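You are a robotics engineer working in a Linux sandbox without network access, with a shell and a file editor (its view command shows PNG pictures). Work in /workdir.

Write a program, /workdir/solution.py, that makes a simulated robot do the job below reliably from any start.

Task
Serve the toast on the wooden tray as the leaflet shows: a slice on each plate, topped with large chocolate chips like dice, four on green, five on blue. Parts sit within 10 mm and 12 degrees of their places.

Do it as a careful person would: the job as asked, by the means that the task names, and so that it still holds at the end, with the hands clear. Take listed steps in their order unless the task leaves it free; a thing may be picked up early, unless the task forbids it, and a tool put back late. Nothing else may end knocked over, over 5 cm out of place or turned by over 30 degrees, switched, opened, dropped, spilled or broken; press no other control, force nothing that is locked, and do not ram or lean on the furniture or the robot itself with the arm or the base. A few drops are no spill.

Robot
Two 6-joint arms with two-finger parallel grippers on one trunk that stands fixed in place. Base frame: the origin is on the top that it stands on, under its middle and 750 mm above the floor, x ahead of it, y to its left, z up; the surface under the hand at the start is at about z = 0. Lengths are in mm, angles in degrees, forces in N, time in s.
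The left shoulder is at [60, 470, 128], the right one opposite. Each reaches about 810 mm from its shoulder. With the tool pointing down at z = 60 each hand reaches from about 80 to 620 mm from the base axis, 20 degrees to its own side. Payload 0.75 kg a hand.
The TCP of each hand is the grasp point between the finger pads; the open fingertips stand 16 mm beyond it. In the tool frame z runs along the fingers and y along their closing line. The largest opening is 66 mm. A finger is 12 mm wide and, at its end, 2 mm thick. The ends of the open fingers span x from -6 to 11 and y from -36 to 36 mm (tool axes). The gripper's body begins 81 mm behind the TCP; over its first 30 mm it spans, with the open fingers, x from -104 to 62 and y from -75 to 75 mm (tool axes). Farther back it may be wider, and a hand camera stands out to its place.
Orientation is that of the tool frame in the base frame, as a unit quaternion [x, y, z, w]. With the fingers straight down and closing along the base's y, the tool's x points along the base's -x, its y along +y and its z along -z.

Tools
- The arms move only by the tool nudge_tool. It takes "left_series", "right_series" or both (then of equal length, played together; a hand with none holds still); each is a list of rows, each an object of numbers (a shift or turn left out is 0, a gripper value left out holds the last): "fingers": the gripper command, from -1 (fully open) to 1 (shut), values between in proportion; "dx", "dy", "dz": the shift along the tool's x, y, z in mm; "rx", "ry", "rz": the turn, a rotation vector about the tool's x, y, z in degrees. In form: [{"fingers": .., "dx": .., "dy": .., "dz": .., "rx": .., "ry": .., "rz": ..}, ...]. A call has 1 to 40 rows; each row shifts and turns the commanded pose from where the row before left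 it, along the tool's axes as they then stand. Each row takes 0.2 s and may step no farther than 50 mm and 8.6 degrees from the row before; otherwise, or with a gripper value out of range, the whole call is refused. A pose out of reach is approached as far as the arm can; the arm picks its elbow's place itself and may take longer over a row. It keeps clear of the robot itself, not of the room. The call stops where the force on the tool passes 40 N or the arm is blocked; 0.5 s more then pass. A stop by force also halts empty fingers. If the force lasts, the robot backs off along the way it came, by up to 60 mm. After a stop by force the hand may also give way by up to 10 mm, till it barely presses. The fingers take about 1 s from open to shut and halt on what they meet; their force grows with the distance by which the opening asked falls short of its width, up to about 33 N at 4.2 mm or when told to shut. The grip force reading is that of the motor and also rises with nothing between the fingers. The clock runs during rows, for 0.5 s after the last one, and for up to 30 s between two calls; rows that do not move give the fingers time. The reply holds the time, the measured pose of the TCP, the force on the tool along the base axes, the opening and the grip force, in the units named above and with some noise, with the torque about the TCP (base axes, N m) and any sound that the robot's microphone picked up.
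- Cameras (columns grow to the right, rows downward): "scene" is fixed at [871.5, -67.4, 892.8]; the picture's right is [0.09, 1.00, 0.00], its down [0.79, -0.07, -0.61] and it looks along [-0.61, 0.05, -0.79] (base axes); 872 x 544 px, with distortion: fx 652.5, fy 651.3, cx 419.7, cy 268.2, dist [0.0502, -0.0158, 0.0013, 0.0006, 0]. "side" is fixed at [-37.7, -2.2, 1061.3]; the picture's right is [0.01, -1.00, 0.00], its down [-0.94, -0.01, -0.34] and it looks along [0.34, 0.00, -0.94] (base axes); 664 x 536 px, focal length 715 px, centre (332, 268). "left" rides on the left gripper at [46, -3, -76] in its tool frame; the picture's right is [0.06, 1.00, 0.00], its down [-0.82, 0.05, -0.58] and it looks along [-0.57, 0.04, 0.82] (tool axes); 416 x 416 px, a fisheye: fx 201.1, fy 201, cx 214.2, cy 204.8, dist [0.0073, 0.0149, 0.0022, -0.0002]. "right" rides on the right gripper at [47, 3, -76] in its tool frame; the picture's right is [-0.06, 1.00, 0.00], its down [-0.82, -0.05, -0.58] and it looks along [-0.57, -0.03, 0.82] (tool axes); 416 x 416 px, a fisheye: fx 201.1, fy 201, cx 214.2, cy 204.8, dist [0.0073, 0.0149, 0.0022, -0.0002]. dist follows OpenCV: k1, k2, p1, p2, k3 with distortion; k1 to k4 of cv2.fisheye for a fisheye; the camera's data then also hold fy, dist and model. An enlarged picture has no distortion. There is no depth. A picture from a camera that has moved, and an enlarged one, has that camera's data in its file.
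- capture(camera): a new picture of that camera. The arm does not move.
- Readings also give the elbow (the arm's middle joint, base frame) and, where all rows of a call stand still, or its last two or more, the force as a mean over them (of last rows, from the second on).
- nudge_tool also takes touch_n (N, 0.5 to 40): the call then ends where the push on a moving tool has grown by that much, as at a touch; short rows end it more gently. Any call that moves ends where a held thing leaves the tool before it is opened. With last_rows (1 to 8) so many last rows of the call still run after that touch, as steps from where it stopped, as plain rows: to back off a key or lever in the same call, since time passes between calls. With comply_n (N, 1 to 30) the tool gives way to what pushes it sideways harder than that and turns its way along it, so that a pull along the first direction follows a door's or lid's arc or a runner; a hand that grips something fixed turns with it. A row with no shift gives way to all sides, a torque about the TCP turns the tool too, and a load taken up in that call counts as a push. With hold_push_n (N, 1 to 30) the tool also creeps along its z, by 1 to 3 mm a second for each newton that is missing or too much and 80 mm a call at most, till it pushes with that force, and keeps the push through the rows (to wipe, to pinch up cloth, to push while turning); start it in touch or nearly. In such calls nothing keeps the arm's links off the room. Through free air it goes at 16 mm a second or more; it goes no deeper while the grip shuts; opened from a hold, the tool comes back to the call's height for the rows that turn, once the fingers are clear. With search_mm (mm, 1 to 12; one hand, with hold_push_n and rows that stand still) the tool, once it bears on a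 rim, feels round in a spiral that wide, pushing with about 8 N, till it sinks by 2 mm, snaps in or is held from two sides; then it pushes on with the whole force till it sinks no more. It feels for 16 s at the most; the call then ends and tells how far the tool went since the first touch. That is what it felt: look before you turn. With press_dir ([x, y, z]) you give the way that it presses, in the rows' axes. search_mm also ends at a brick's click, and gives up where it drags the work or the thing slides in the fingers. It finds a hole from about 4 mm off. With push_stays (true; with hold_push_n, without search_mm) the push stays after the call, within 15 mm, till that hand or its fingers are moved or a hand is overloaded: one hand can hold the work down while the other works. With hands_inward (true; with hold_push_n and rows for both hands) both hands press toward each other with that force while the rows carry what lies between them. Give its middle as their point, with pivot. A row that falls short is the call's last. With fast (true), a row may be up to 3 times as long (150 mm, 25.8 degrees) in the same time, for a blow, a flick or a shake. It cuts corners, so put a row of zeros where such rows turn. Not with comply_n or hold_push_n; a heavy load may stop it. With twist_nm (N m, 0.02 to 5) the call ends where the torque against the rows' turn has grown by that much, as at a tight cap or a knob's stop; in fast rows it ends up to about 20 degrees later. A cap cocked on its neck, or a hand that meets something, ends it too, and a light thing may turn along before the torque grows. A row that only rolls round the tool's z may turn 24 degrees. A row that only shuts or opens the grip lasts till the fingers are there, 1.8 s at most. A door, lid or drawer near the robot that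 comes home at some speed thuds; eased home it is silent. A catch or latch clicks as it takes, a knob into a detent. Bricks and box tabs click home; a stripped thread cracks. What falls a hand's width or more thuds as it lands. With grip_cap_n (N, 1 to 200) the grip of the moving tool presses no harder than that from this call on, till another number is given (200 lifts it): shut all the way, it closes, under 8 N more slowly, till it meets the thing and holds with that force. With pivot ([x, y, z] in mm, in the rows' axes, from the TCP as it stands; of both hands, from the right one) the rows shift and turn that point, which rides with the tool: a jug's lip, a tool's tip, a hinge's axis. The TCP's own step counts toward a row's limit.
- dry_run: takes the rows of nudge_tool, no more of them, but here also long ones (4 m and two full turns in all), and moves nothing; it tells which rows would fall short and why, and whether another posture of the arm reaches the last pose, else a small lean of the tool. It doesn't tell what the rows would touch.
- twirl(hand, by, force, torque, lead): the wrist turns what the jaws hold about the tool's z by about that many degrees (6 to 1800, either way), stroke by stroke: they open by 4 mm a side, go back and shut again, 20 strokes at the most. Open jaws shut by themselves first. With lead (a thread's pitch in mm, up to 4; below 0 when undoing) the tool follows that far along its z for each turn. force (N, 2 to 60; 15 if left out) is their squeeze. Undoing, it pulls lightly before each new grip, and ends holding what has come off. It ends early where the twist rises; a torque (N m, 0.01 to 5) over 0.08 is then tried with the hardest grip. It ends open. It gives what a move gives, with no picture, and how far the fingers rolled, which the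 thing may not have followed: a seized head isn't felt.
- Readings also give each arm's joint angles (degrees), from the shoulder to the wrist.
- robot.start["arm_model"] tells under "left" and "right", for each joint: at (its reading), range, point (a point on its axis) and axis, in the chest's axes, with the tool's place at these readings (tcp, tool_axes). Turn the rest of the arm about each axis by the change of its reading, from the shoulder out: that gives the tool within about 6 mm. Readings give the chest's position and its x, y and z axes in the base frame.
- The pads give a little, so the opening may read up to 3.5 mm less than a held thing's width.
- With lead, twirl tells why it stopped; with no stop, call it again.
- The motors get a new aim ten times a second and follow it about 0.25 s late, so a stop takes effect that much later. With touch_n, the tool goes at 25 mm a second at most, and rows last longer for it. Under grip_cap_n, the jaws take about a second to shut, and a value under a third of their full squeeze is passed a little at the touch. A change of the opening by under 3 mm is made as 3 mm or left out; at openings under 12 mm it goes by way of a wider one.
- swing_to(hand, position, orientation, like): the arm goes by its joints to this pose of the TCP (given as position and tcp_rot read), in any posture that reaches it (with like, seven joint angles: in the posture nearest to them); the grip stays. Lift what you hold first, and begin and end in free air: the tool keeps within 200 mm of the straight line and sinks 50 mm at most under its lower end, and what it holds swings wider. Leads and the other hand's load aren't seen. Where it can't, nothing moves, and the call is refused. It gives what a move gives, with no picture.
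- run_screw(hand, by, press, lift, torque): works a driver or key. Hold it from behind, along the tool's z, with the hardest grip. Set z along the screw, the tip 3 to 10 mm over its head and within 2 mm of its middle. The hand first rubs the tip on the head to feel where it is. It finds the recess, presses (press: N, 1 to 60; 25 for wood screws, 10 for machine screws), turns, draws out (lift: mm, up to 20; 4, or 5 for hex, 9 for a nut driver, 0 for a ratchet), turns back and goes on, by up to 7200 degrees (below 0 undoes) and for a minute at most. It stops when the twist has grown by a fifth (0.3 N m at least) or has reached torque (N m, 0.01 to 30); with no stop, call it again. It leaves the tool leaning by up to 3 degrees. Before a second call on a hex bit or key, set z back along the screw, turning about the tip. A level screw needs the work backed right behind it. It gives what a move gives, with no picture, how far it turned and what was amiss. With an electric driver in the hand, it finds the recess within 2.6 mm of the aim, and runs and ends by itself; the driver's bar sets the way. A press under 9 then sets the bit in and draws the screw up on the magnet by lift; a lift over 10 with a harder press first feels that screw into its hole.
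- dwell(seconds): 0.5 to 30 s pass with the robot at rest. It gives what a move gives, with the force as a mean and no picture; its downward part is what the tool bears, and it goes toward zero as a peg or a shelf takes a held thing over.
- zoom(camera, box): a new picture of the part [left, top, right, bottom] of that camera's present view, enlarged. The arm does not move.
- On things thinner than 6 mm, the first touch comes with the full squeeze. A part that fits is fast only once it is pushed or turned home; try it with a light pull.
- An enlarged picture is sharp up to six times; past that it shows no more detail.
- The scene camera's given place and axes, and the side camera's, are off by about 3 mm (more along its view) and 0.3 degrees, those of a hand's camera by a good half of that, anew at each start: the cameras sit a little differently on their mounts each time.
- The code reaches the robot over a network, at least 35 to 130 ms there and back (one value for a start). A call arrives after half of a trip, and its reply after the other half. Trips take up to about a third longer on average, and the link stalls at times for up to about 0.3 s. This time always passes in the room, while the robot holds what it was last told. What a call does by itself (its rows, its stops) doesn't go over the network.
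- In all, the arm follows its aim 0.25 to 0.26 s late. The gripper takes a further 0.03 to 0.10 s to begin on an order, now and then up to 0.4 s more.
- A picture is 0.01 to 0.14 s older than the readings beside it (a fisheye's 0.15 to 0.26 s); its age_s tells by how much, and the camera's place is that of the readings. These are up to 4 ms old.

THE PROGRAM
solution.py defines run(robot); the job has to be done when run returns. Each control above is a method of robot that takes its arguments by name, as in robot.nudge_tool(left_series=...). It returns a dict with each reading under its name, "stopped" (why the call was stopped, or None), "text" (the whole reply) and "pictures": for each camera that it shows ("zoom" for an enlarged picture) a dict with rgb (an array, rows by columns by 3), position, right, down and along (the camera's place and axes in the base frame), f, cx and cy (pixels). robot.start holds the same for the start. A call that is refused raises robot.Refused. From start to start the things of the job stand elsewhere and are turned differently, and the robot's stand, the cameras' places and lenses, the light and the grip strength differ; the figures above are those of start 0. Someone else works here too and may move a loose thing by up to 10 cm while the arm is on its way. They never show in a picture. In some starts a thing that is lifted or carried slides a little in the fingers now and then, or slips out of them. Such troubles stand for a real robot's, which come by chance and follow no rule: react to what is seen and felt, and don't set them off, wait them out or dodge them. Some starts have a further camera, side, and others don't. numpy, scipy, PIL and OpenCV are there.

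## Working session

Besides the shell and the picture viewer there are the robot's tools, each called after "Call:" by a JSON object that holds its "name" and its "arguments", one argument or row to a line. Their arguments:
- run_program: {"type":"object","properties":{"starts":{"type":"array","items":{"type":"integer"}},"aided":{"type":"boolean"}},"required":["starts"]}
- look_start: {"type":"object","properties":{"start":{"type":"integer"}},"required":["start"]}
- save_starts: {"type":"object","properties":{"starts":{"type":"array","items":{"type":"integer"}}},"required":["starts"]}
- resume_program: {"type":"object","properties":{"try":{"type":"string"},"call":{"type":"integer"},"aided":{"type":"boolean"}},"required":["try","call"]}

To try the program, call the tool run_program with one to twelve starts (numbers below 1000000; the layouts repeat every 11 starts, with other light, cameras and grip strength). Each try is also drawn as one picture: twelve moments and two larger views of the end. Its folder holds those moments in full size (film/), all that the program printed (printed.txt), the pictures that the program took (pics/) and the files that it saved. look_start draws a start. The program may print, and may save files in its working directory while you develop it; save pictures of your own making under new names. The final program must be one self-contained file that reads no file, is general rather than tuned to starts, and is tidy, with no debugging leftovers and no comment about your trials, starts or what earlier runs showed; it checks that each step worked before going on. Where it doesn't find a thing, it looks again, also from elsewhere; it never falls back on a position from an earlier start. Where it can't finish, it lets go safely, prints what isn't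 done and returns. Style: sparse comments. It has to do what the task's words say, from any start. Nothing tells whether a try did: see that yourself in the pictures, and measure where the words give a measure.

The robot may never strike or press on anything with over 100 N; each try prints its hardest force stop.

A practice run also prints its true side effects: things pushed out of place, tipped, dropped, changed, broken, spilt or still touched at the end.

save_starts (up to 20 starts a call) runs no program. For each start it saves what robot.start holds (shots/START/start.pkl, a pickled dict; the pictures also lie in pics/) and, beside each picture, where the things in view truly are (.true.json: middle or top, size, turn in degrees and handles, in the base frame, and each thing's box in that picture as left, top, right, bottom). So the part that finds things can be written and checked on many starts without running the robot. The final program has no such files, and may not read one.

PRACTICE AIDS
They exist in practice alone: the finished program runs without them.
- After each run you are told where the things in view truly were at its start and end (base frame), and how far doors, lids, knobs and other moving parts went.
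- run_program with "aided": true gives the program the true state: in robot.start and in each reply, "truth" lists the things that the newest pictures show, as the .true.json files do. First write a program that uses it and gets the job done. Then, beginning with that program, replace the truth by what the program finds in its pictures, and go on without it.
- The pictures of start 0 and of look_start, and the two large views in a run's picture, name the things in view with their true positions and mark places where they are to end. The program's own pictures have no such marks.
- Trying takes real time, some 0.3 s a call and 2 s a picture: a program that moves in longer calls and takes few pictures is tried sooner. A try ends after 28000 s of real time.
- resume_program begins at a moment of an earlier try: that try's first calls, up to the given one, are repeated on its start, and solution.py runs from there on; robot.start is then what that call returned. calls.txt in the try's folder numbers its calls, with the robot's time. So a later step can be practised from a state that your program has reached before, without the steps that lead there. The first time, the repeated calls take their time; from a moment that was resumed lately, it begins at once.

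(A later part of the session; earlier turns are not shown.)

Call:
{"name": "run_program", "arguments": {
  "starts": [4],
  "aided": true
}}

```text
start 4: the program ran to its end; ended at 3 s after 11 calls; force stops 0; side effects: none; picture: runs/003_start4/film.png
truly, at the start (base frame, mm): wooden tray middle [273.0, -42.0, 9.0], turned -170.0 degrees; green plate middle [206.0, 325.0, 10.0], turned -108.0 degrees; toast slice middle [399.0, 173.0, 67.0], turned -104.0 degrees; large chocolate chip middle [471.0, -366.0, 10.0], turned -84.0 degrees; large chocolate chip middle [501.0, -338.0, 10.0], turned -37.0 degrees; large chocolate chip middle [498.0, -297.0, 10.0], turned 10.0 degrees; large chocolate chip middle [464.0, -274.0, 10.0], turned 57.0 degrees; blue plate middle [242.0, -360.0, 10.0], turned -67.0 degrees; toast slice middle [450.0, 161.0, 67.0], turned -104.0 degrees; large chocolate chip middle [425.0, -286.0, 10.0], turned 104.0 degrees; large chocolate chip middle [410.0, -324.0, 10.0], turned 151.0 degrees; large chocolate chip middle [431.0, -360.0, 10.0], turned -162.0 degrees; large chocolate chip middle [471.0, -330.0, 10.0], turned -115.0 degrees; large chocolate chip middle [442.0, -312.0, 10.0], turned -68.0 degrees; wooden toast stand middle [424.0, 167.0, 28.0], turned -104.0 degrees; wide yellow dish middle [457.0, -321.0, 16.0], turned -84.0 degrees
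truly, at the end (base frame, mm): wooden tray middle [273.0, -42.0, 9.0], turned -170.0 degrees; green plate middle [206.0, 325.0, 10.0], turned -108.0 degrees; toast slice middle [399.0, 173.0, 67.0], turned -104.0 degrees; large chocolate chip middle [471.0, -366.0, 10.0], turned -84.0 degrees; large chocolate chip middle [501.0, -338.0, 10.0], turned -37.0 degrees; large chocolate chip middle [498.0, -297.0, 10.0], turned 10.0 degrees; large chocolate chip middle [464.0, -274.0, 10.0], turned 57.0 degrees; blue plate middle [242.0, -360.0, 10.0], turned -67.0 degrees; toast slice middle [450.0, 161.0, 67.0], turned -104.0 degrees; large chocolate chip middle [425.0, -286.0, 10.0], turned 104.0 degrees; large chocolate chip middle [410.0, -324.0, 10.0], turned 151.0 degrees; large chocolate chip middle [431.0, -360.0, 10.0], turned -162.0 degrees; large chocolate chip middle [471.0, -330.0, 10.0], turned -115.0 degrees; large chocolate chip middle [442.0, -312.0, 10.0], turned -68.0 degrees; wide yellow dish middle [457.0, -321.0, 16.0], turned -84.0 degrees; wooden toast stand middle [424.0, 167.0, 28.0], turned -104.0 degrees
 'yaw': -170.0, 'tilt': 0, 'foot_top_z': [0.0, 17.0]}, {'name': 'green plate', 'centre': [206.0, 325.0, 10.0], 'size': [150.0, 150.0, 19.0], 'yaw': -108.0, 'tilt': 0, 'foot_top_z': [0.0, 19.0]}, {'name': 'toast slice', 'centre': [399.0, 173.0, 67.0], 'size': [86.0, 110.0, 12.0], 'yaw': -104.0, 'tilt': 90, 'foot_top_z': [12.0, 122.0]}, {'name': 'large chocolate chip', 'centre': [471.0, -366.0, 10.0], 'size': [17.0, 16.0, 11.0], 'yaw': -84.0, 'tilt': 0, 'foot_top_z': [4.0, 15.0]}, {'name': 'large chocolate chip', 'centre': [501.0, -338.0, 10.0], 'size': [17.0, 16.0, 11.0], 'yaw': -37.0, 'tilt': 0, 'foot_top_z': [4.0, 15.0]}, {'name': 'large chocolate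 chip', 'centre': [498.0, -297.0, 10.0], 'size': [17.0, 16.0, 11.0], 'yaw': 10.0, 'tilt': 0, 'foot_top_z': [4.0, 15.0]}, {'name': 'large chocolate chip', 'centre': [464.0, -274.0, 10.0], 'size': [17.0, 16.0, 11.0], 'yaw': 57.0, 'tilt': 0, 'foot_top_z': [4.0, 15.0]}, {'name': 'blue plate', 'centre': [242.0, -360.0, 10.0], 'size': [150.0, 150.0, 19.0], 'yaw': -67.0, 'tilt': 0, 'foot_top_z': [0.0, 19.0]}, {'name': 'toast slice', 'centre': [450.0, 161.0, 67.0], 'size': [86.0, 110.0, 12.0], 'yaw': -104.0, 'tilt': 90, 'foot_top_z': [12.0, 122.0]}, {'name': 'large chocolate chip', 'centre': [425.0, -286.0, 10.0], 'size': [17.0, 16.0, 11.0], 'yaw': 104.0, 'tilt': 0, 'foot_top_z': [4.0, 15.0]}, {'name': 'large chocolate chip', 'centre': [410.0, -324.0, 10.0], 'size': [17.0, 16.0, 11.0], 'yaw': 151.0, 'tilt': 0, 'foot_top_z': [4.0, 15.0]}, {'name': 'large chocolate chip', 'centre': [431.0, -360.0, 10.0], 'size': [17.0, 16.0, 11.0], 'yaw': -162.0, 'tilt': 0, 'foot_top_z': [4.0, 15.0]}, {'name': 'large chocolate chip', 'centre': [471.0, -330.0, 10.0], 'size': [17.0, 16.0, 11.0], 'yaw': -115.0, 'tilt': 0, 'foot_top_z': [4.0, 15.0]}, {'name': 'large chocolate chip', 'centre': [442.0, -312.0, 10.0], 'size': [17.0, 16.0, 11.0], 'yaw': -68.0, 'tilt': 0, 'foot_top_z': [4.0, 15.0]}, {'name': 'wide yellow dish', 'centre': [457.0, -321.0, 16.0], 'size': [166.0, 162.0, 31.0], 'yaw': -84.0, 'tilt': 0, 'foot_top_z': [0.0, 31.0]}, {'name': 'wooden toast stand', 'centre': [424.0, 167.0, 28.0], 'size': [100.0, 100.0, 55.0], 'yaw': -104.0, 'tilt': 0, 'foot_top_z': [0.0, 55.0]}], 'pictures': {}}
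{'position': array([350.8, 468.9, 338.2]), 'right': array([-0.0603,  0.9982, -0.002 ]), 'down': array([0.8219, 0.0509, 0.5672]), 'along': array([ 0.5663,  0.0326, -0.8236]), 'f': 340.0, 'cx': 242.4, 'cy': 219.8, 'age_s': 0.243, 'rgb': (416, 416, 3)}
```

```bash
cd /workdir; cut -c1-700 runs/003_start4/printed.txt; ls runs/003_start4/pics | grep png; cat runs/003_start4/calls.txt; cat > mont.py <<'E'
import sys
from PIL import Image, ImageDraw
def mont(files,out,cols,scale=1.0):
    ims=[Image.open(f).convert('RGB') for f in files]
    ims=[i.resize((int(i.width*scale),int(i.height*scale)),Image.LANCZOS) for i in ims]
    W=max(i.width for i in ims);H=max(i.height for i in ims)
    m=Image.new('RGB',(W*cols,H*((len(ims)+cols-1)//cols)))
    for j,im in enumerate(ims):
        ImageDraw.Draw(im).text((3,3),files[j].split('/')[-1][:-4],fill=(255,0,255))
        m.paste(im,((j%cols)*W,(j//cols)*H))
    m.save(out)
if __name__=='__main__':
    mont(sys.argv[3:],'/workdir/pics/m.png',int(sys.argv[1]),float(sys.argv[2]))
E
python3 mont.py 3 0.75 runs/003_start4/pics/00[1-6]_zoom.png
```

```text
0.6387600898742676 time_s: 1.7
left_position: [396.6, 470.9, 261.6]
left_tcp_rot: [0.0, 1.0, -0.001, -0.004]
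left_wrist_force: [-2.2, 0.5, -1.9]
left_ft_torque: [0.01, -0.06, 0.02]
left_opening: 66.1
left_gripper_force: 0.0
left_joint angles: [-0.2, -3.7, 0.0, 87.9, 0.1, 96.4, -0.2]
left_elbow: [100.2, 470.2, 431.0]
right_position: [248.0, -370.3, 278.7]
right_tcp_rot: [0.0, 1.0, -0.004, -0.009]
right_wrist_force: [1.9, 0.8, 1.2]
right_ft_torque: [-0.05, 0.11, 0.01]
right_opening: 32.9
right_gripper_force: 0.1
right_joint angles: [27.8, -26.0, 0.0, 105.5, 0.2, 101.7, 27.7]
right_elbow: [-8.8, -506.1, 424.1]
left joints allow a turn about the tool's z of: [170.0, -170.0]
right joints allow a turn about the tool's z of: [140.0, -200.0]
chest position: [-0.1, -0.0, 127.8]
chest axes: [[1.0, 0.0, 0.0], [0.0, 1.0, 0.0], [0.0, 0.0, 1.0]] dict_keys([]) dict_keys(['stopped', 'text', 'time_s', 'left_position', 'left_tcp_rot', 'left_wrist_force', 'left_ft_torque', 'left_opening', 'left_gripper_force', 'left_joint angles', 'left_elbow', 'right_position', 'right_tcp_rot', 'right_wrist_force', 'right_ft_torque', 'right_opening', 'right_gripper_force', 'right_joint angles', 'right_elbow', "left joints allow a turn about the tool's z of", "right joints allow a turn about the tool's z of", 'chest position', 'chest axes', 'truth', 'pictures'])
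0.5539958477020264 taken dict_keys(['left']) dict_keys(['stopped', 'text', 'taken', 'truth', 'pictures'])
0.5080325603485107 time_s: 2.8
left_position: [396.5, 470.9, 261.8]
left_tcp_rot: [0.0, 1.0, -0.001, -0.005]
left_wrist_force: [-3.8, -0.9, -2.0]
left_mean force: [-2.48, -0.02, -1.81]
left_ft_torque: [0.0, -0.09, -0.01]
left_opening: 66.1
left_gripper_force: 0.1
left_joint angles: [-0.2, -3.7, 0.0, 87.8, 0.1, 96.4, -0.2]
left_elbow: [100.2, 470.2, 431.0]
right_position: [248.0, -370.3, 278.5]
right_tcp_rot: [0.0, 1.0, -0.004, -0.009]
right_wrist_force: [2.4, 0.0, 2.5]
right_mean force: [1.92, 0.98, 2.02]
right_ft_torque: [-0.03, 0.1, 0.02]
right_opening: 32.9
right_gripper_force: 0.1
right_joint angles: [27.8, -26.1, 0.0, 105.6, 0.2, 101.6, 27.7]
right_elbow: [-8.8, -506.1, 424.1]
chest position: [-0.1, -0.0, 127.8]
chest axes: [[1.0, 0.0, 0.0], [0.0, 1.0, 0.0], [0.0, 0.0, 1.0]] dict_keys([]) dict_keys(['stopped', 'text', 'time_s', 'left_position', 'left_tcp_rot', 'left_wrist_force', 'left_mean force', 'left_ft_torque', 'left_opening', 'left_gripper_force', 'left_joint angles', 'left_elbow', 'right_position', 'right_tcp_rot', 'right_wrist_force', 'right_mean force', 'right_ft_torque', 'right_opening', 'right_gripper_force', 'right_joint angles', 'right_elbow', 'chest position', 'chest axes', 'truth', 'pictures'])
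0.11302018165588379 {'stopped': None, 'text': 'left hand would fall short: row 1 (row 1: joint 5 at its end (1 is at the shoulder); short by 434.0 mm and 0.0 degrees; no clear posture reaches the last pose from here)', 'left hand would fall short': 'row 1 (row 1: joint 5 at its end (1 is at the shoulder); short by 434.0 mm and 0.0 degrees; no clear posture reaches the last pose from here)', 'truth': [{'name': 'wooden tray', 'centre': [273.0, -42.0, 9.0], 'size': [345.0, 185.0, 17.0], 'yaw': -170.0, 'tilt': 0, 'foot_top_z': [0.0, 17.0]}, {'name': 'green plate', 'centre': [206.0, 325.0, 10.0], 'size': [150.0, 150.0, 19.0], 'yaw': -108.0, 'tilt': 0, 'foot_top_z': [0.0, 19.0]}, {'name': 'toast s
{'position': array([350.8, 468.9, 338.2]), 'right': array([-0.0603,  0.9982, -0.002 ]), 'down': array([0.8219, 0.0509, 0.5672]), 'along': array([ 0.5663,  0.0326, -0.8236]), 'f': 340.0, 'cx': 242.4, 'cy': 219.8, 'age_s': 0.243, 'rgb': (416, 416, 3)}
000_left.png
000_right.png
000_scene.png
000_side.png
001_zoom.png
002_zoom.png
003_zoom.png
004_zoom.png
005_zoom.png
006_zoom.png
008_left.png
011_zoom.png
1 0.1 s zoom
2 0.2 s zoom
3 0.2 s zoom
4 0.3 s zoom
5 0.4 s zoom
6 0.5 s zoom
7 1.7 s nudge_tool
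8 1.8 s capture
9 2.8 s dwell
10 2.9 s dry_run
11 2.9 s zoom
```

View /workdir/pics/m.png

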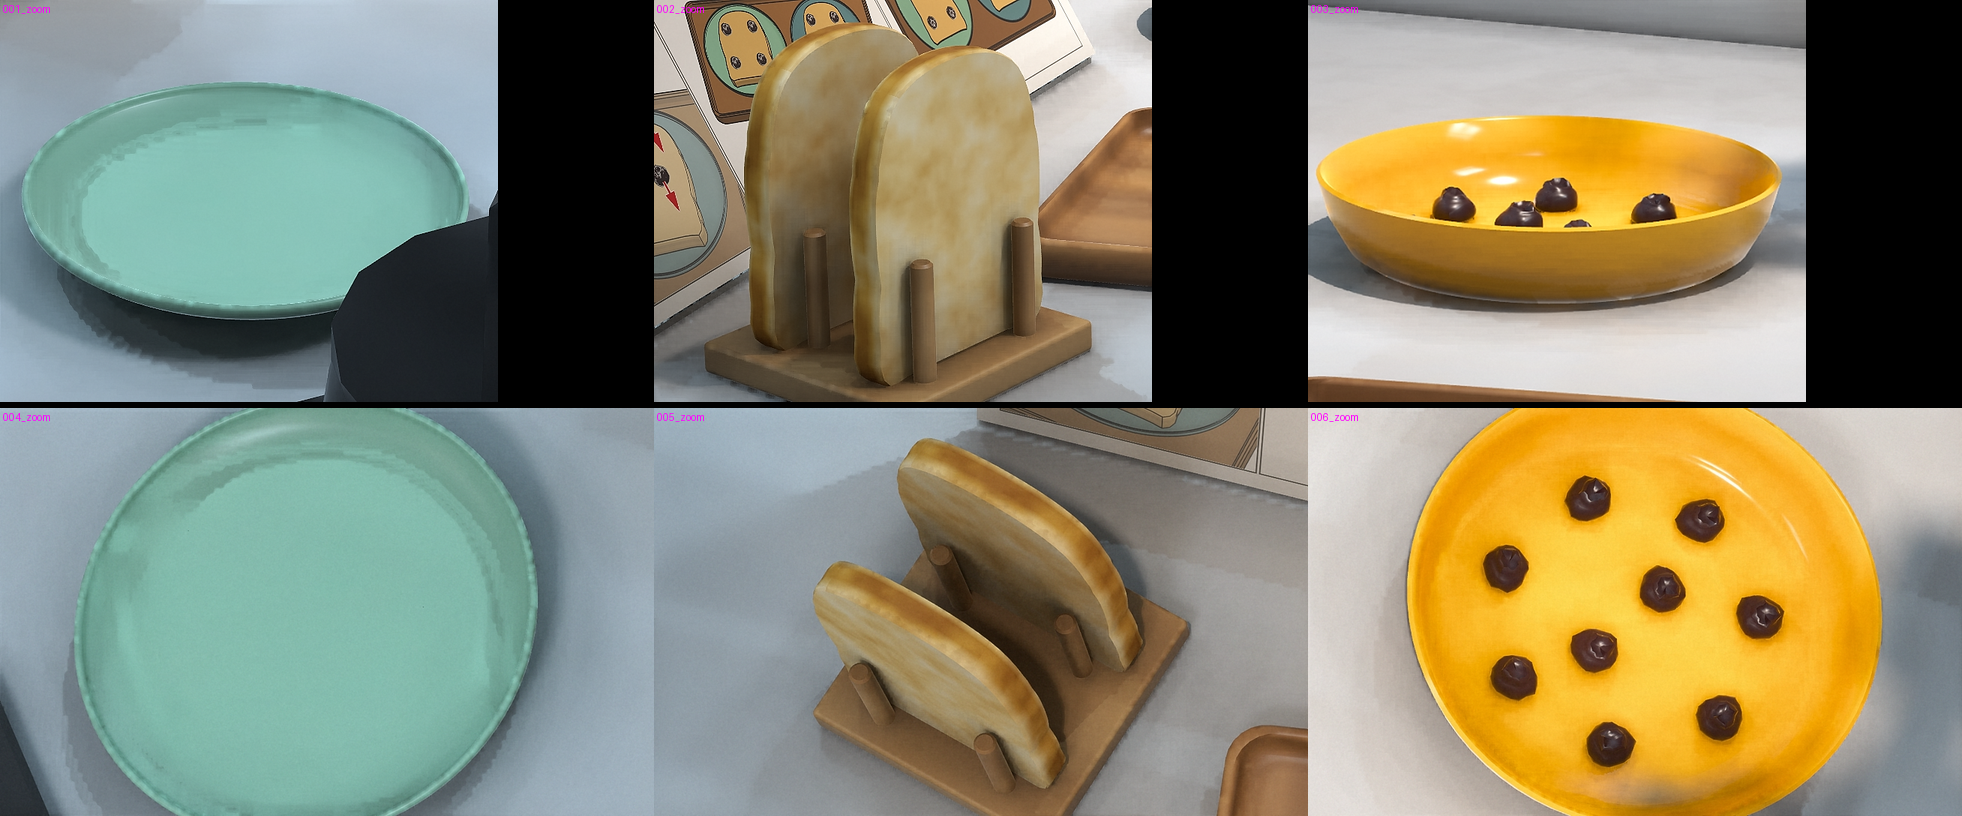

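```bash
cd /workdir; mkdir -p src dev; cat > dev/chk0.py <<'E'
import pickle,json,numpy as np
from scipy.spatial.transform import Rotation as Ro
from scipy.optimize import least_squares
def fish(p,C,R,P):
    d=(P-C)@R; r=np.hypot(d[:,0],d[:,1]); th=np.arctan2(r,d[:,2]); k=p['dist']
    td=th*(1+k[0]*th**2+k[1]*th**4+k[2]*th**6+k[3]*th**8)
    return np.c_[p['cx']+p['f']*td*d[:,0]/r,p['cy']+p['fy']*td*d[:,1]/r]
for i in range(20):
    d=pickle.load(open(f'shots/{i}/start.pkl','rb'))
    p=d['pictures']['right']
    t=[x for x in json.load(open(f'shots/{i}/pics/000_right.true.json'))['things'] if 'chip' in x['name']]
    R=np.c_[p['right'],p['down'],p['along']]
    T=Ro.from_quat(d['right_tcp_rot']).as_matrix()
    s=''
    if t:
        P=np.array([x['centre'] for x in t]); U=np.array([[(x['box'][0]+x['box'][2])/2,(x['box'][1]+x['box'][3])/2] for x in t])
        s=(U-fish(p,p['position'],R,P)).mean(0).round(1)
    print(i,s,(T.T@(p['position']-d['right_position'])).round(1),(T.T@p['along']).round(3),p['f'],p['cx'],p['cy'],p['dist'], d['pictures']['scene']['f'])
for i in range(3):
    d=pickle.load(open(f'shots/{i}/start.pkl','rb'))
    for h in ['left','right']:
        m=d['arm_model'][h]; P=np.array(m['point']); print(m['at'],np.linalg.norm(np.diff(np.vstack([P,m['tcp']]),axis=0),axis=1).round(1), m['range'], m['axis'][0], m['axis'][4], m['axis'][6])
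E
python3 dev/chk0.py
```

```text
0 [7.2 1.1] [ 46.3   3.3 -75.4] [-0.574 -0.034  0.818] 201.1 214.2 204.8 [ 0.0073  0.0149  0.0022 -0.0002] 652.5Traceback (most recent call last):
  File "/workdir/dev/chk0.py", line 16, in <module>
    P=np.array([x['centre'] for x in t]); U=np.array([[(x['box'][0]+x['box'][2])/2,(x['box'][1]+x['box'][3])/2] for x in t])
                                                        ~^^^^^^^
KeyError: 'box'
```

```bash
cd /workdir; sed -i "s/if 'chip' in x\['name'\]\]/if 'chip' in x['name'] and 'box' in x]/" dev/chk0.py; python3 dev/chk0.py
```

```text
0 [7.2 1.1] [ 46.3   3.3 -75.4] [-0.574 -0.034  0.818] 201.1 214.2 204.8 [ 0.0073  0.0149  0.0022 -0.0002] 652.5
1  [ 46.5   3.3 -75.1] [-0.572 -0.033  0.819] 201.1 214.2 204.8 [ 0.0073  0.0149  0.0022 -0.0002] 451.3
2  [ 46.3   2.9 -75.2] [-0.574 -0.032  0.818] 201.1 214.2 204.8 [ 0.0073  0.0149  0.0022 -0.0002] 724.6
3 [-2.1  0.2] [ 46.3   3.  -75.2] [-0.576 -0.036  0.817] 201.1 214.2 204.8 [ 0.0073  0.0149  0.0022 -0.0002] 682.3
4 [  8.7 -16.8] [ 46.2   3.3 -75.1] [-0.575 -0.035  0.818] 201.1 214.2 204.8 [ 0.0073  0.0149  0.0022 -0.0002] 735.5
5 [12.8 -9.2] [ 46.4   3.4 -75.4] [-0.574 -0.036  0.818] 201.1 214.2 204.8 [ 0.0073  0.0149  0.0022 -0.0002] 658.5
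6 [ 5.3 -2.2] [ 46.3   3.1 -75.1] [-0.575 -0.033  0.818] 201.1 214.2 204.8 [ 0.0073  0.0149  0.0022 -0.0002] 735.5
7 [ 2.3 -5.7] [ 46.4   3.2 -75.1] [-0.575 -0.035  0.817] 201.1 214.2 204.8 [ 0.0073  0.0149  0.0022 -0.0002] 734.3
8 [11.9  4.4] [ 46.5   3.  -75.1] [-0.575 -0.034  0.818] 201.1 214.2 204.8 [ 0.0073  0.0149  0.0022 -0.0002] 635.8
9 [12.7  0. ] [ 46.1   3.3 -75.3] [-0.574 -0.035  0.818] 201.1 214.2 204.8 [ 0.0073  0.0149  0.0022 -0.0002] 694.6
10 [10.3  4.5] [ 46.2   3.1 -75.2] [-0.575 -0.033  0.818] 201.1 214.2 204.8 [ 0.0073  0.0149  0.0022 -0.0002] 731.1
11 [6.1 1.8] [ 46.2   3.2 -75.1] [-0.574 -0.036  0.818] 201.1 214.2 204.8 [ 0.0073  0.0149  0.0022 -0.0002] 735.5
12 [-8.3  8. ] [ 46.2   2.9 -75.3] [-0.574 -0.037  0.818] 201.1 214.2 204.8 [ 0.0073  0.0149  0.0022 -0.0002] 610.1
13 [-1.4 -1.1] [ 46.3   3.  -75.3] [-0.574 -0.034  0.818] 201.1 214.2 204.8 [ 0.0073  0.0149  0.0022 -0.0002] 735.5
14 [2.4 3.2] [ 46.2   2.9 -74.9] [-0.572 -0.032  0.819] 201.1 214.2 204.8 [ 0.0073  0.0149  0.0022 -0.0002] 653.7
15 [17.5 -4. ] [ 46.2   3.4 -75.1] [-0.574 -0.034  0.818] 201.1 214.2 204.8 [ 0.0073  0.0149  0.0022 -0.0002] 731.9
16 [ 11.8 -10.9] [ 46.3   3.2 -75.2] [-0.573 -0.032  0.819] 201.1 214.2 204.8 [ 0.0073  0.0149  0.0022 -0.0002] 702.9
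17 [ 6.2 -2.6] [ 46.2   2.9 -75.3] [-0.573 -0.032  0.819] 201.1 214.2 204.8 [ 0.0073  0.0149  0.0022 -0.0002] 735.5
18 [-1.1 -6.4] [ 46.1   3.  -75.3] [-0.572 -0.034  0.819] 201.1 214.2 204.8 [ 0.0073  0.0149  0.0022 -0.0002] 637.7
19 [12.6 -2.4] [ 46.3   3.  -75.1] [-0.574 -0.033  0.818] 201.1 214.2 204.8 [ 0.0073  0.0149  0.0022 -0.0002] 685.6
[64.0, 39.44, 0.0, 34.13, -0.02, 107.47, 63.68] [ 48.    0.  305.9 200.  100.  104.7  95. ] [[-175.0, 175.0], [-104.0, 70.0], [0.0, 0.0], [2.0, 178.0], [-175.0, 175.0], [-105.0, 126.0], [-175.0, 175.0]] [0.0, 0.0, -1.0] [-0.4205, 0.8621, -0.2828] [0.0077, -0.0164, 0.9998]
[37.84, -4.75, 0.0, 89.17, 0.01, 96.49, 37.65] [ 48.    0.  305.9 199.9 100.  104.7  95. ] [[-175.0, 175.0], [-104.0, 70.0], [0.0, 0.0], [2.0, 178.0], [-175.0, 175.0], [-105.0, 126.0], [-175.0, 175.0]] [0.0, 0.0, 1.0] [0.786, 0.6106, 0.0973] [-0.0125, -0.0096, -0.9999]
[56.08, 39.3, 0.0, 34.34, -0.02, 107.39, 55.75] [ 48.    0.  305.9 200.  100.  104.8  94.9] [[-175.0, 175.0], [-104.0, 70.0], [0.0, 0.0], [2.0, 178.0], [-175.0, 175.0], [-105.0, 126.0], [-175.0, 175.0]] [0.0, 0.0, -1.0] [-0.5354, 0.7962, -0.2817] [0.0098, -0.0151, 0.9998]
[49.02, -4.14, 0.0, 81.44, -0.06, 103.59, 48.82] [ 48.    0.  305.8 200.  100.1 104.7  95. ] [[-175.0, 175.0], [-104.0, 70.0], [0.0, 0.0], [2.0, 178.0], [-175.0, 175.0], [-105.0, 126.0], [-175.0, 175.0]] [0.0, 0.0, 1.0] [0.6397, 0.7365, 0.2198] [-0.0094, -0.0124, -0.9999]
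[-0.14, -3.84, 0.0, 99.31, 0.02, 85.41, -0.18] [ 48.    0.  305.8 200.  100.1 104.7  95. ] [[-175.0, 175.0], [-104.0, 70.0], [0.0, 0.0], [2.0, 178.0], [-175.0, 175.0], [-105.0, 126.0], [-175.0, 175.0]] [0.0, 0.0, -1.0] [-0.9954, -0.0025, 0.0954] [0.0154, 0.0004, 0.9999]
[26.48, -22.8, 0.0, 91.04, -0.06, 112.44, 26.51] [ 48.    0.  305.9 200.  100.  104.7  95. ] [[-175.0, 175.0], [-104.0, 70.0], [0.0, 0.0], [2.0, 178.0], [-175.0, 175.0], [-105.0, 126.0], [-175.0, 175.0]] [0.0, 0.0, 1.0] [0.8313, 0.4141, 0.3707] [-0.0101, -0.0062, -0.9999]
```

```bash
cd /workdir; cat > dev/base.py <<'E'
import numpy as np, cv2, time, pickle
from scipy.spatial.transform import Rotation as Ro
np.set_printoptions(precision=1, suppress=True, linewidth=200)
def Rz(a):
    c,s=np.cos(np.radians(a)),np.sin(np.radians(a)); return np.array([[c,-s,0],[s,c,0],[0,0,1.]])
def Ry(a):
    c,s=np.cos(np.radians(a)),np.sin(np.radians(a)); return np.array([[c,0,s],[0,1.,0],[-s,0,c]])
def Rx(a):
    c,s=np.cos(np.radians(a)),np.sin(np.radians(a)); return np.array([[1.,0,0],[0,c,-s],[0,s,c]])
def rv(R): return Ro.from_matrix(R).as_rotvec(degrees=True)
def vr(v): return Ro.from_rotvec(v,degrees=True).as_matrix()
DOWN=Ry(180)
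class A:
    def __init__(s,robot,h):
        s.robot,s.h=robot,h; s.read(robot.start); s.cp,s.cR=s.p.copy(),s.R.copy(); s.log=[]
    def read(s,r):
        s.r=r; s.p=np.array(r[s.h+'_position']); s.R=Ro.from_quat(r[s.h+'_tcp_rot']).as_matrix(); s.q=np.array(r[s.h+'_joint angles'])
    def go(s,p,R=None,step=40,rs=7,f=None,**kw):
        p=np.array(p,float); R=s.cR if R is None else R
        w=rv(s.cR.T@R); n=int(max(1,np.ceil(np.linalg.norm(p-s.cp)/step),np.ceil(np.linalg.norm(w)/rs)))
        rows=[];Rc=s.cR
        for i in range(n):
            d=Rc.T@(p-s.cp)/n; rows.append(dict(dx=d[0],dy=d[1],dz=d[2],rx=w[0]/n,ry=w[1]/n,rz=w[2]/n)); Rc=Rc@vr(w/n)
            rows[-1]={k:float(v) for k,v in rows[-1].items()}
        if f is not None: rows[0]['fingers']=f
        for k in range(0,n,40):
            r=s.robot.nudge_tool(**{s.h+'_series':rows[k:k+40]},**kw)
        s.read(r); s.cp,s.cR=p,R
        print(s.h,'cmd',p,'err',s.p-p,rv(s.R@R.T),'q',s.q,'F',r[s.h+'_wrist_force'],'op',r[s.h+'_opening'],r['stopped'] or '',r['time_s'])
        return r
    def snap(s):
        r=s.robot.capture(camera=s.h); s.log.append(dict(h=s.h,pic=r['pictures'][s.h],p=s.p,R=s.R,q=s.q,op=s.r[s.h+'_opening'],truth=r.get('truth')))
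E
cat dev/base.py > solution.py; cat >> solution.py <<'E'
def run(robot):
    a=A(robot,'right')
    a.go(a.cp); a.go(a.cp)
    a.go([300,-150,150],DOWN); a.go(a.cp); a.go(a.cp)
    for ax in range(3):
        for sg in (1,-1):
            for i in range(4): a.go(a.cp+np.eye(3)[ax]*sg*1.5)
    rng=np.random.default_rng(0)
    for P,yaw,tilt in [([300,-150,150],0,0),([300,-20,150],0,0),([300,-20,90],40,0),([300,-20,90],-40,0),([300,-20,90],90,0),([360,0,90],60,-20),([200,0,90],60,-20),([200,-50,90],60,-45),([200,-250,90],60,0),([200,-250,150],0,0),([400,-330,150],0,0),([440,-380,80],0,0),([440,-380,80],60,0),([440,-380,80],-60,0),([440,-380,80],0,-25),([400,-300,250],30,0),([300,-150,300],30,10)]:
        a.go(P,Rz(yaw)@Ry(tilt)@DOWN); a.snap()
    b=A(robot,'left')
    a.go([300,-400,250],DOWN)
    for P,yaw,tilt in [([390,400,250],0,0),([300,300,250],0,0),([300,150,250],-30,0),([300,20,150],0,0),([300,20,90],-40,0),([300,20,90],40,0),([300,20,90],-90,0),([360,0,90],-60,-20),([200,0,90],-60,-20),([200,50,90],-60,-45),([200,250,90],-60,0),([200,250,150],0,0),([330,280,220],-16,0),([413,270,170],-106,0),([413,270,170],74,0)]:
        if yaw==74: b.go(P,DOWN)
        b.go(P,Rz(yaw)@Ry(tilt)@DOWN); b.snap()
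    pickle.dump(dict(log=a.log+b.log,start=robot.start),open('log.pkl','wb'))
E
```

```text
(no output)
```

Call:
{"name": "run_program", "arguments": {
  "starts": [5],
  "aided": true
}}

```text
start 5: the program ran to its end; ended at 105 s after 95 calls; force stops 0; side effects: none; picture: runs/004_start5/film.png
truly, at the start (base frame, mm): wooden tray middle [269.0, 9.0, 9.0], turned -15.0 degrees; green plate middle [179.0, 287.0, 10.0], turned -48.0 degrees; toast slice middle [413.0, 270.0, 67.0], turned -106.0 degrees; large chocolate chip middle [448.0, -435.0, 10.0], turned -90.0 degrees; large chocolate chip middle [481.0, -411.0, 10.0], turned -43.0 degrees; large chocolate chip middle [482.0, -370.0, 10.0], turned 4.0 degrees; large chocolate chip middle [451.0, -344.0, 10.0], turned 51.0 degrees; blue plate middle [166.0, -261.0, 10.0], turned 12.0 degrees; toast slice middle [463.0, 256.0, 67.0], turned -106.0 degrees; large chocolate chip middle [411.0, -351.0, 10.0], turned 98.0 degrees; large chocolate chip middle [392.0, -387.0, 10.0], turned 145.0 degrees; large chocolate chip middle [408.0, -424.0, 10.0], turned -168.0 degrees; large chocolate chip middle [452.0, -400.0, 10.0], turned -121.0 degrees; large chocolate chip middle [425.0, -379.0, 10.0], turned -74.0 degrees; wooden toast stand middle [438.0, 263.0, 28.0], turned -106.0 degrees; wide yellow dish middle [439.0, -389.0, 16.0], turned -90.0 degrees
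truly, at the end (base frame, mm): wooden tray middle [269.0, 9.0, 9.0], turned -15.0 degrees; green plate middle [179.0, 287.0, 10.0], turned -48.0 degrees; toast slice middle [413.0, 270.0, 67.0], turned -106.0 degrees; large chocolate chip middle [448.0, -435.0, 10.0], turned -90.0 degrees; large chocolate chip middle [481.0, -411.0, 10.0], turned -43.0 degrees; large chocolate chip middle [482.0, -370.0, 10.0], turned 4.0 degrees; large chocolate chip middle [451.0, -344.0, 10.0], turned 51.0 degrees; blue plate middle [166.0, -261.0, 10.0], turned 12.0 degrees; toast slice middle [463.0, 256.0, 67.0], turned -106.0 degrees; large chocolate chip middle [411.0, -351.0, 10.0], turned 98.0 degrees; large chocolate chip middle [392.0, -387.0, 10.0], turned 145.0 degrees; large chocolate chip middle [408.0, -424.0, 10.0], turned -168.0 degrees; large chocolate chip middle [452.0, -400.0, 10.0], turned -121.0 degrees; large chocolate chip middle [425.0, -379.0, 10.0], turned -74.0 degrees; wooden toast stand middle [438.0, 263.0, 28.0], turned -106.0 degrees; wide yellow dish middle [439.0, -389.0, 16.0], turned -90.0 degrees
 [-3.2 -2.9 -2.6] [-0.6 -0.3  0.1] q [ 51.7  16.9   0.   54.3   3.5 118.2  23. ] F [-2.7, -3.1, -2.3] op 66.0  64.7
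right cmd [ 300. -400.  250.] err [2.4 2.7 2.2] [-0.1  0.1 -0.2] q [ 16.7 -19.8   0.  105.7   0.   94.3  16.8] F [2.2, 0.2, 2.0] op 66.0  66.8
left cmd [390. 400. 250.] err [ 0.7  0.2 -2.4] [0.2 0.2 0. ] q [12.  -3.9  0.  90.8 -0.1 93.3 11.9] F [-1.4, 0.1, -1.7] op 66.0  68.0
left cmd [300. 300. 250.] err [ 3.8 -0.8 -3.5] [0.6 0.3 0. ] q [ 35.2 -11.2   0.   98.8  -0.2  93.1  35.1] F [2.9, -1.5, 1.0] op 66.0  69.6
left cmd [300. 150. 250.] err [-2.2  1.  -3.8] [ 0.7 -0.3  0.5] q [53.6  8.1  0.  76.3 -0.7 96.1 24. ] F [-0.9, 3.1, -2.0] op 66.0  71.5
left cmd [300.  20. 150.] err [ 3.7  2.6 -3.3] [ 0.9 -0.3 -0.2] q [61.7 32.5  0.  58.  -0.7 90.2 61.4] F [-2.2, 3.7, -1.8] op 66.0  73.3
left cmd [300.  20.  90.] err [3.  1.8 1.5] [ 0.5 -0.6  0.5] q [61.9 33.6  0.  66.7 -0.8 80.  22.4] F [0.3, -0.7, 0.8] op 66.0  75.4
left cmd [300.  20.  90.] err [ 2.7  2.5 -4.1] [ 0.8 -0.5 -0.2] q [ 61.9  33.8   0.   67.4  -0.8  79.2 101.8] F [-0.2, -0.2, 0.3] op 66.0  78.6
left cmd [300.  20.  90.] err [ 3.1  2.3 -4.3] [ 1.  -0.5  0.3] q [ 61.9  34.1   0.   67.   -0.9  79.6 -27.6] F [-0.5, 1.0, 0.4] op 66.0  83.1
left cmd [360.   0.  90.] err [  1.3   2.1 -15.9] [ 2.   0.7 -0.1] q [57.  31.6  0.  75.4  0.7 55.  -3.5] F [3.8, -5.2, 0.1] op 66.0  85.0
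left cmd [200.   0.  90.] err [  3.1   0.1 -16.1] [ 1.9 -0.1  0.1] q [75.5 20.   0.  94.8 -7.9 48.1 19.7] F [1.9, -3.9, -1.1] op 66.0  86.6
left cmd [200.  50.  90.] err [  5.3   0.8 -10.6] [ 1.5 -0.5  0.5] q [ 76.4   4.9   0.  126.5 -64.   13.8  74.9] F [-0.1, -3.1, -0.9] op 66.0  88.3
left cmd [200. 250.  90.] err [ 3.3  0.3 -2.6] [ 0.4 -0.7  0.1] q [ 57.5 -11.1   0.  130.4  -0.9  60.8  -1.9] F [0.1, -2.9, -1.4] op 66.0  90.5
left cmd [200. 250. 150.] err [ 1.2  2.  -7.3] [ 1.1 -0.1 -0.2] q [ 57.6 -15.5   0.  123.2  -0.7  73.3  57.6] F [0.1, 0.1, -1.4] op 66.0  93.0
left cmd [330. 280. 220.] err [-1.6  0.7 -0.5] [ 0.5 -0.4  0.4] q [35.6 -5.8  0.  98.4 -0.6 87.5 20. ] F [-1.7, 1.7, -2.1] op 66.0  94.6
left cmd [413. 270. 170.] err [-1.3  1.9 -0.6] [0.5 0.1 0.5] q [ 29.6   9.4   0.   89.2  -0.5  81.7 -75.8] F [-2.3, 1.3, -1.4] op 66.0  98.0
left cmd [413. 270. 170.] err [-0.1  1.7 -0.3] [ 0.6  0.  -0.1] q [29.6  9.6  0.  88.9 -0.5 81.7 29.5] F [-2.7, 1.3, -0.6] op 66.0  102.0
left cmd [413. 270. 170.] err [ 0.1  1.  -0.7] [ 0.4 -0.1 -0.3] q [ 29.6   9.6   0.   88.9  -0.4  81.5 103.4] F [0.7, 0.0, 1.2] op 66.0  105.0
```

```bash
cd /workdir; head -46 runs/004_start5/printed.txt | sed 's/op 66.0//; s/right cmd//' | cut -c1-150; ls runs/004_start5; python3 mont.py 6 0.75 $(ls runs/004_start5/pics/*_{right,left}.png | grep -v 000_ | sort | head -30)
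```

```text
 [ 323.7 -426.3  333.6] err [0.1 0.1 0. ] [ 0.  -0.   0.1] q [  9.3 -13.6   0.   84.2   0.2 110.3   9.3] F [0.2, 0.5, 0.2]   0.8
 [ 323.7 -426.3  333.6] err [0.1 0.1 0. ] [ 0.  -0.   0.1] q [  9.3 -13.6   0.   84.2   0.2 110.3   9.3] F [-0.1, 1.3, 0.9]   1.6
 [ 300. -150.  150.] err [-1.2 -5.  -0.4] [-0.7  0.1  0.5] q [53.   8.8  0.  93.9 -0.3 77.9 52.6] F [-1.9, -2.6, -0.3]   4.0
 [ 300. -150.  150.] err [-0.6 -4.1 -0.9] [-0.7  0.1  0.5] q [53.   9.   0.  93.7 -0.3 77.8 52.6] F [-2.4, -2.3, -1.3]   4.9
 [ 300. -150.  150.] err [-0.6 -4.1 -0.9] [-0.7  0.1  0.5] q [53.   9.   0.  93.7 -0.3 77.8 52.6] F [-2.7, -1.1, 0.0]   5.7
 [ 301.5 -150.   150. ] err [-1.5 -3.5 -0.5] [-0.6  0.   0.5] q [53.   9.1  0.  93.5 -0.3 77.8 52.6] F [-2.0, -1.8, -0.2]   6.6
 [ 303. -150.  150.] err [-1.1 -3.1 -1.2] [-0.6  0.   0.3] q [52.8  9.4  0.  93.3 -0.3 77.8 52.6] F [-2.5, -3.1, -1.6]   7.4
 [ 304.5 -150.   150. ] err [-1.5 -1.9 -1.6] [-0.6  0.   0.3] q [52.8  9.7  0.  93.  -0.3 77.8 52.5] F [-1.6, -3.1, -0.3]   8.2
 [ 306. -150.  150.] err [-1.6 -2.1 -1.9] [-0.6  0.   0.3] q [52.6  9.9  0.  92.8 -0.3 77.8 52.4] F [-1.9, -2.8, -0.8]   9.1
 [ 304.5 -150.   150. ] err [-0.1 -2.1 -1.9] [-0.6  0.   0.3] q [52.6  9.9  0.  92.8 -0.3 77.8 52.4] F [-1.4, -1.5, -0.3]   9.9
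 [ 303. -150.  150.] err [ 1.4 -2.1 -1.9] [-0.6  0.   0.3] q [52.6  9.9  0.  92.8 -0.3 77.8 52.4] F [-0.9, -1.1, -0.1]   10.7
 [ 301.5 -150.   150. ] err [ 2.4 -1.  -2. ] [-0.3 -0.1  0.2] q [52.7  9.9  0.  92.8 -0.3 77.7 52.5] F [1.5, 2.5, 0.7]   11.6
 [ 300. -150.  150.] err [ 2.6 -0.5 -2.5] [-0.5  0.   0.2] q [53.   9.9  0.  92.9 -0.3 77.7 52.8] F [1.1, 2.5, 0.5]   12.4
 [ 300.  -148.5  150. ] err [ 1.1 -1.4 -2.9] [-0.6  0.   0.2] q [53.2  9.9  0.  93.  -0.3 77.6 53. ] F [0.6, -0.5, -0.5]   13.2
 [ 300. -147.  150.] err [ 1.1 -2.9 -2.9] [-0.6  0.   0.2] q [53.2  9.9  0.  93.  -0.3 77.6 53. ] F [-1.5, -2.2, -1.6]   14.1
 [ 300.  -145.5  150. ] err [ 0.5 -2.5 -1.8] [-0.5 -0.1  0.2] q [53.4  9.8  0.  92.8 -0.3 77.7 53.2] F [-2.5, -3.9, -0.4]   14.9
 [ 300. -144.  150.] err [-0.1 -2.7 -2.1] [-0.5 -0.1  0.2] q [53.6 10.   0.  92.6 -0.3 77.7 53.4] F [-2.4, -2.8, -0.9]   15.7
 [ 300.  -145.5  150. ] err [ 0.  -1.2 -2.1] [-0.5 -0.1  0.2] q [53.6 10.   0.  92.6 -0.3 77.7 53.4] F [-2.2, -2.2, -0.4]   16.5
 [ 300. -147.  150.] err [ 0.   0.3 -2.1] [-0.5 -0.1  0.2] q [53.6 10.   0.  92.6 -0.3 77.7 53.4] F [-0.1, 0.9, 0.0]   17.3
 [ 300.  -148.5  150. ] err [ 0.3  1.6 -2.1] [-0.5 -0.1  0.2] q [53.5 10.   0.  92.6 -0.3 77.7 53.3] F [0.7, 1.5, -0.2]   18.2
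 [ 300. -150.  150.] err [ 0.3  1.7 -3.7] [-0.6  0.1  0.2] q [53.4 10.   0.  92.9 -0.3 77.7 53.2] F [1.8, 2.2, 1.1]   19.0
 [ 300.  -150.   151.5] err [ 0.2  1.7 -5.3] [-0.7  0.1  0.2] q [53.4 10.   0.  92.9 -0.3 77.7 53.2] F [0.0, 0.7, -0.7]   19.8
 [ 300. -150.  153.] err [ 0.7  1.3 -6.8] [-0.7  0.1  0.2] q [53.3 10.   0.  92.9 -0.3 77.7 53.2] F [0.7, 1.5, -0.5]   20.6
 [ 300.  -150.   154.5] err [-0.1  0.2 -8.5] [-0.9  0.3  0.2] q [53.3 10.   0.  92.9 -0.3 78.  53.2] F [1.2, 1.0, -0.8]   21.4
 [ 300. -150.  156.] err [ -0.7  -0.5 -10. ] [-1.1  0.5  0.2] q [53.3 10.   0.  92.9 -0.3 78.3 53.1] F [0.6, 1.4, -2.2]   22.3
 [ 300.  -150.   154.5] err [-0.3 -0.9 -8.5] [-1.1  0.5  0.2] q [53.2 10.   0.  92.9 -0.3 78.3 53.1] F [0.0, 1.0, -1.2]   23.1
 [ 300. -150.  153.] err [-0.1 -0.7 -6.9] [-1.1  0.3  0.2] q [53.2 10.   0.  92.9 -0.3 78.2 53.1] F [0.3, 1.8, -0.3]   23.9
 [ 300.  -150.   151.5] err [ 0.2 -0.3 -5.5] [-1.   0.3  0.2] q [53.2 10.   0.  92.9 -0.3 78.  53.1] F [0.5, 1.4, -0.3]   24.7
 [ 300. -150.  150.] err [ 0.7  0.2 -3.9] [-0.9  0.2  0.2] q [53.2 10.   0.  92.9 -0.3 77.9 53.1] F [0.2, 1.0, 0.2]   25.5
 [ 300. -150.  150.] err [ 0.7  0.2 -3.9] [-0.9  0.2  0.2] q [53.2 10.   0.  92.9 -0.3 77.9 53.1] F [1.4, 1.3, 0.1]   26.4
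 [300. -20. 150.] err [-3.2 -3.  -0.4] [-0.9  0.   0.3] q [62.3 31.8  0.  58.7 -0.4 90.3 61.9] F [-3.4, -5.5, -0.5]   27.9
 [300. -20.  90.] err [-0.6 -1.8  2.3] [-0.5 -0.4 -0.2] q [62.1 33.1  0.  67.4 -0.6 79.6 22.4] F [0.7, 1.2, 1.7]   29.9
 [300. -20.  90.] err [ 0.3 -1.4 -3.9] [-1.1 -0.3  0.5] q [ 62.1  34.    0.   67.   -0.7  79.7 101.7] F [-1.8, -4.5, -0.9]   33.2
 [300. -20.  90.] err [ 1.1 -2.2 -5.5] [-1.1 -0.2 -0.1] q [ 62.   34.1   0.   67.2  -0.7  79.6 -27.9] F [-1.2, -1.4, 0.2]   37.8
 [360.   0.  90.] err [ -0.4  -1.2 -15. ] [-1.6  0.5  0.1] q [57.2 31.3  0.  75.9  0.7 54.4 -3.3] F [2.2, 3.1, -0.6]   40.0
 [200.   0.  90.] err [ -0.3   0.  -16.1] [-1.7 -0.2  0.3] q [75.8 19.8  0.  95.2 -7.8 47.6 19.6] F [1.2, 4.4, -0.3]   41.6
 [200. -50.  90.] err [ 4.1 -0.6 -9.1] [-1.1  0.1 -0.9] q [ 76.6   4.7   0.  126.5 -63.4  14.   75.1] F [0.6, 3.9, -1.1]   43.2
 [ 200. -250.   90.] err [ 1.9  0.2 -1.1] [-0.4 -0.7  0. ] q [ 57.8 -11.4   0.  130.4  -0.9  61.   -1.8] F [1.1, 2.4, -0.2]   45.4
 [ 200. -250.  150.] err [-0.3 -2.5 -6. ] [-1.   0.1  0.1] q [ 57.6 -15.8   0.  123.1  -0.5  73.7  57.6] F [0.0, 0.7, -1.9]   48.0
 [ 400. -330.  150.] err [-2.2 -4.7 -0.9] [-0.2  0.2 -0.2] q [ 21.9   2.9   0.  101.8  -0.1  75.7  22. ] F [-2.2, -0.6, -1.0]   49.9
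 [ 440. -380.   80.] err [ 1.1 -3.   6.5] [ 0.1 -0.2 -0.1] q [ 12.8  11.3   0.  103.1   0.   65.4  12.9] F [0.2, 0.1, 1.2]   51.3
 [ 440. -380.   80.] err [ 1.  -2.1  1.1] [ 0.1  0.1 -0.4] q [ 13.   11.9   0.  103.4   0.   64.7 -46.7] F [-0.1, -1.0, 0.9]   53.8
 [ 440. -380.   80.] err [0.3 0.1 1.3] [-0.1  0.1 -0.1] q [ 13.4  11.9   0.  103.5   0.   64.8  73.5] F [-0.3, 0.0, 0.7]   58.2
 [ 440. -380.   80.] err [ 2.4  0.4 -3.7] [-0.3  0.8 -0.2] q [ 17.    1.1   0.  123.  -13.3  33.4  26.8] F [3.0, 1.6, -0.5]   60.9
 [ 400. -300.  250.] err [ 0.6 -2.4 -1.5] [-0.6 -0.  -0.3] q [26.5  4.3  0.  80.9 -0.6 95.1 -3.2] F [-3.3, -1.1, -0.9]   62.9
 [ 300. -150.  300.] err [-3.2 -2.9 -2.6] [-0.6 -0.3  0.1] q [ 51.7  16.9   0.   54.3   3.5 118.2  23. ] F [-2.7, -3.1, -2.3]   64.7
calls.txt
film
film.png
log.pkl
pics
printed.txt
solution.py
```

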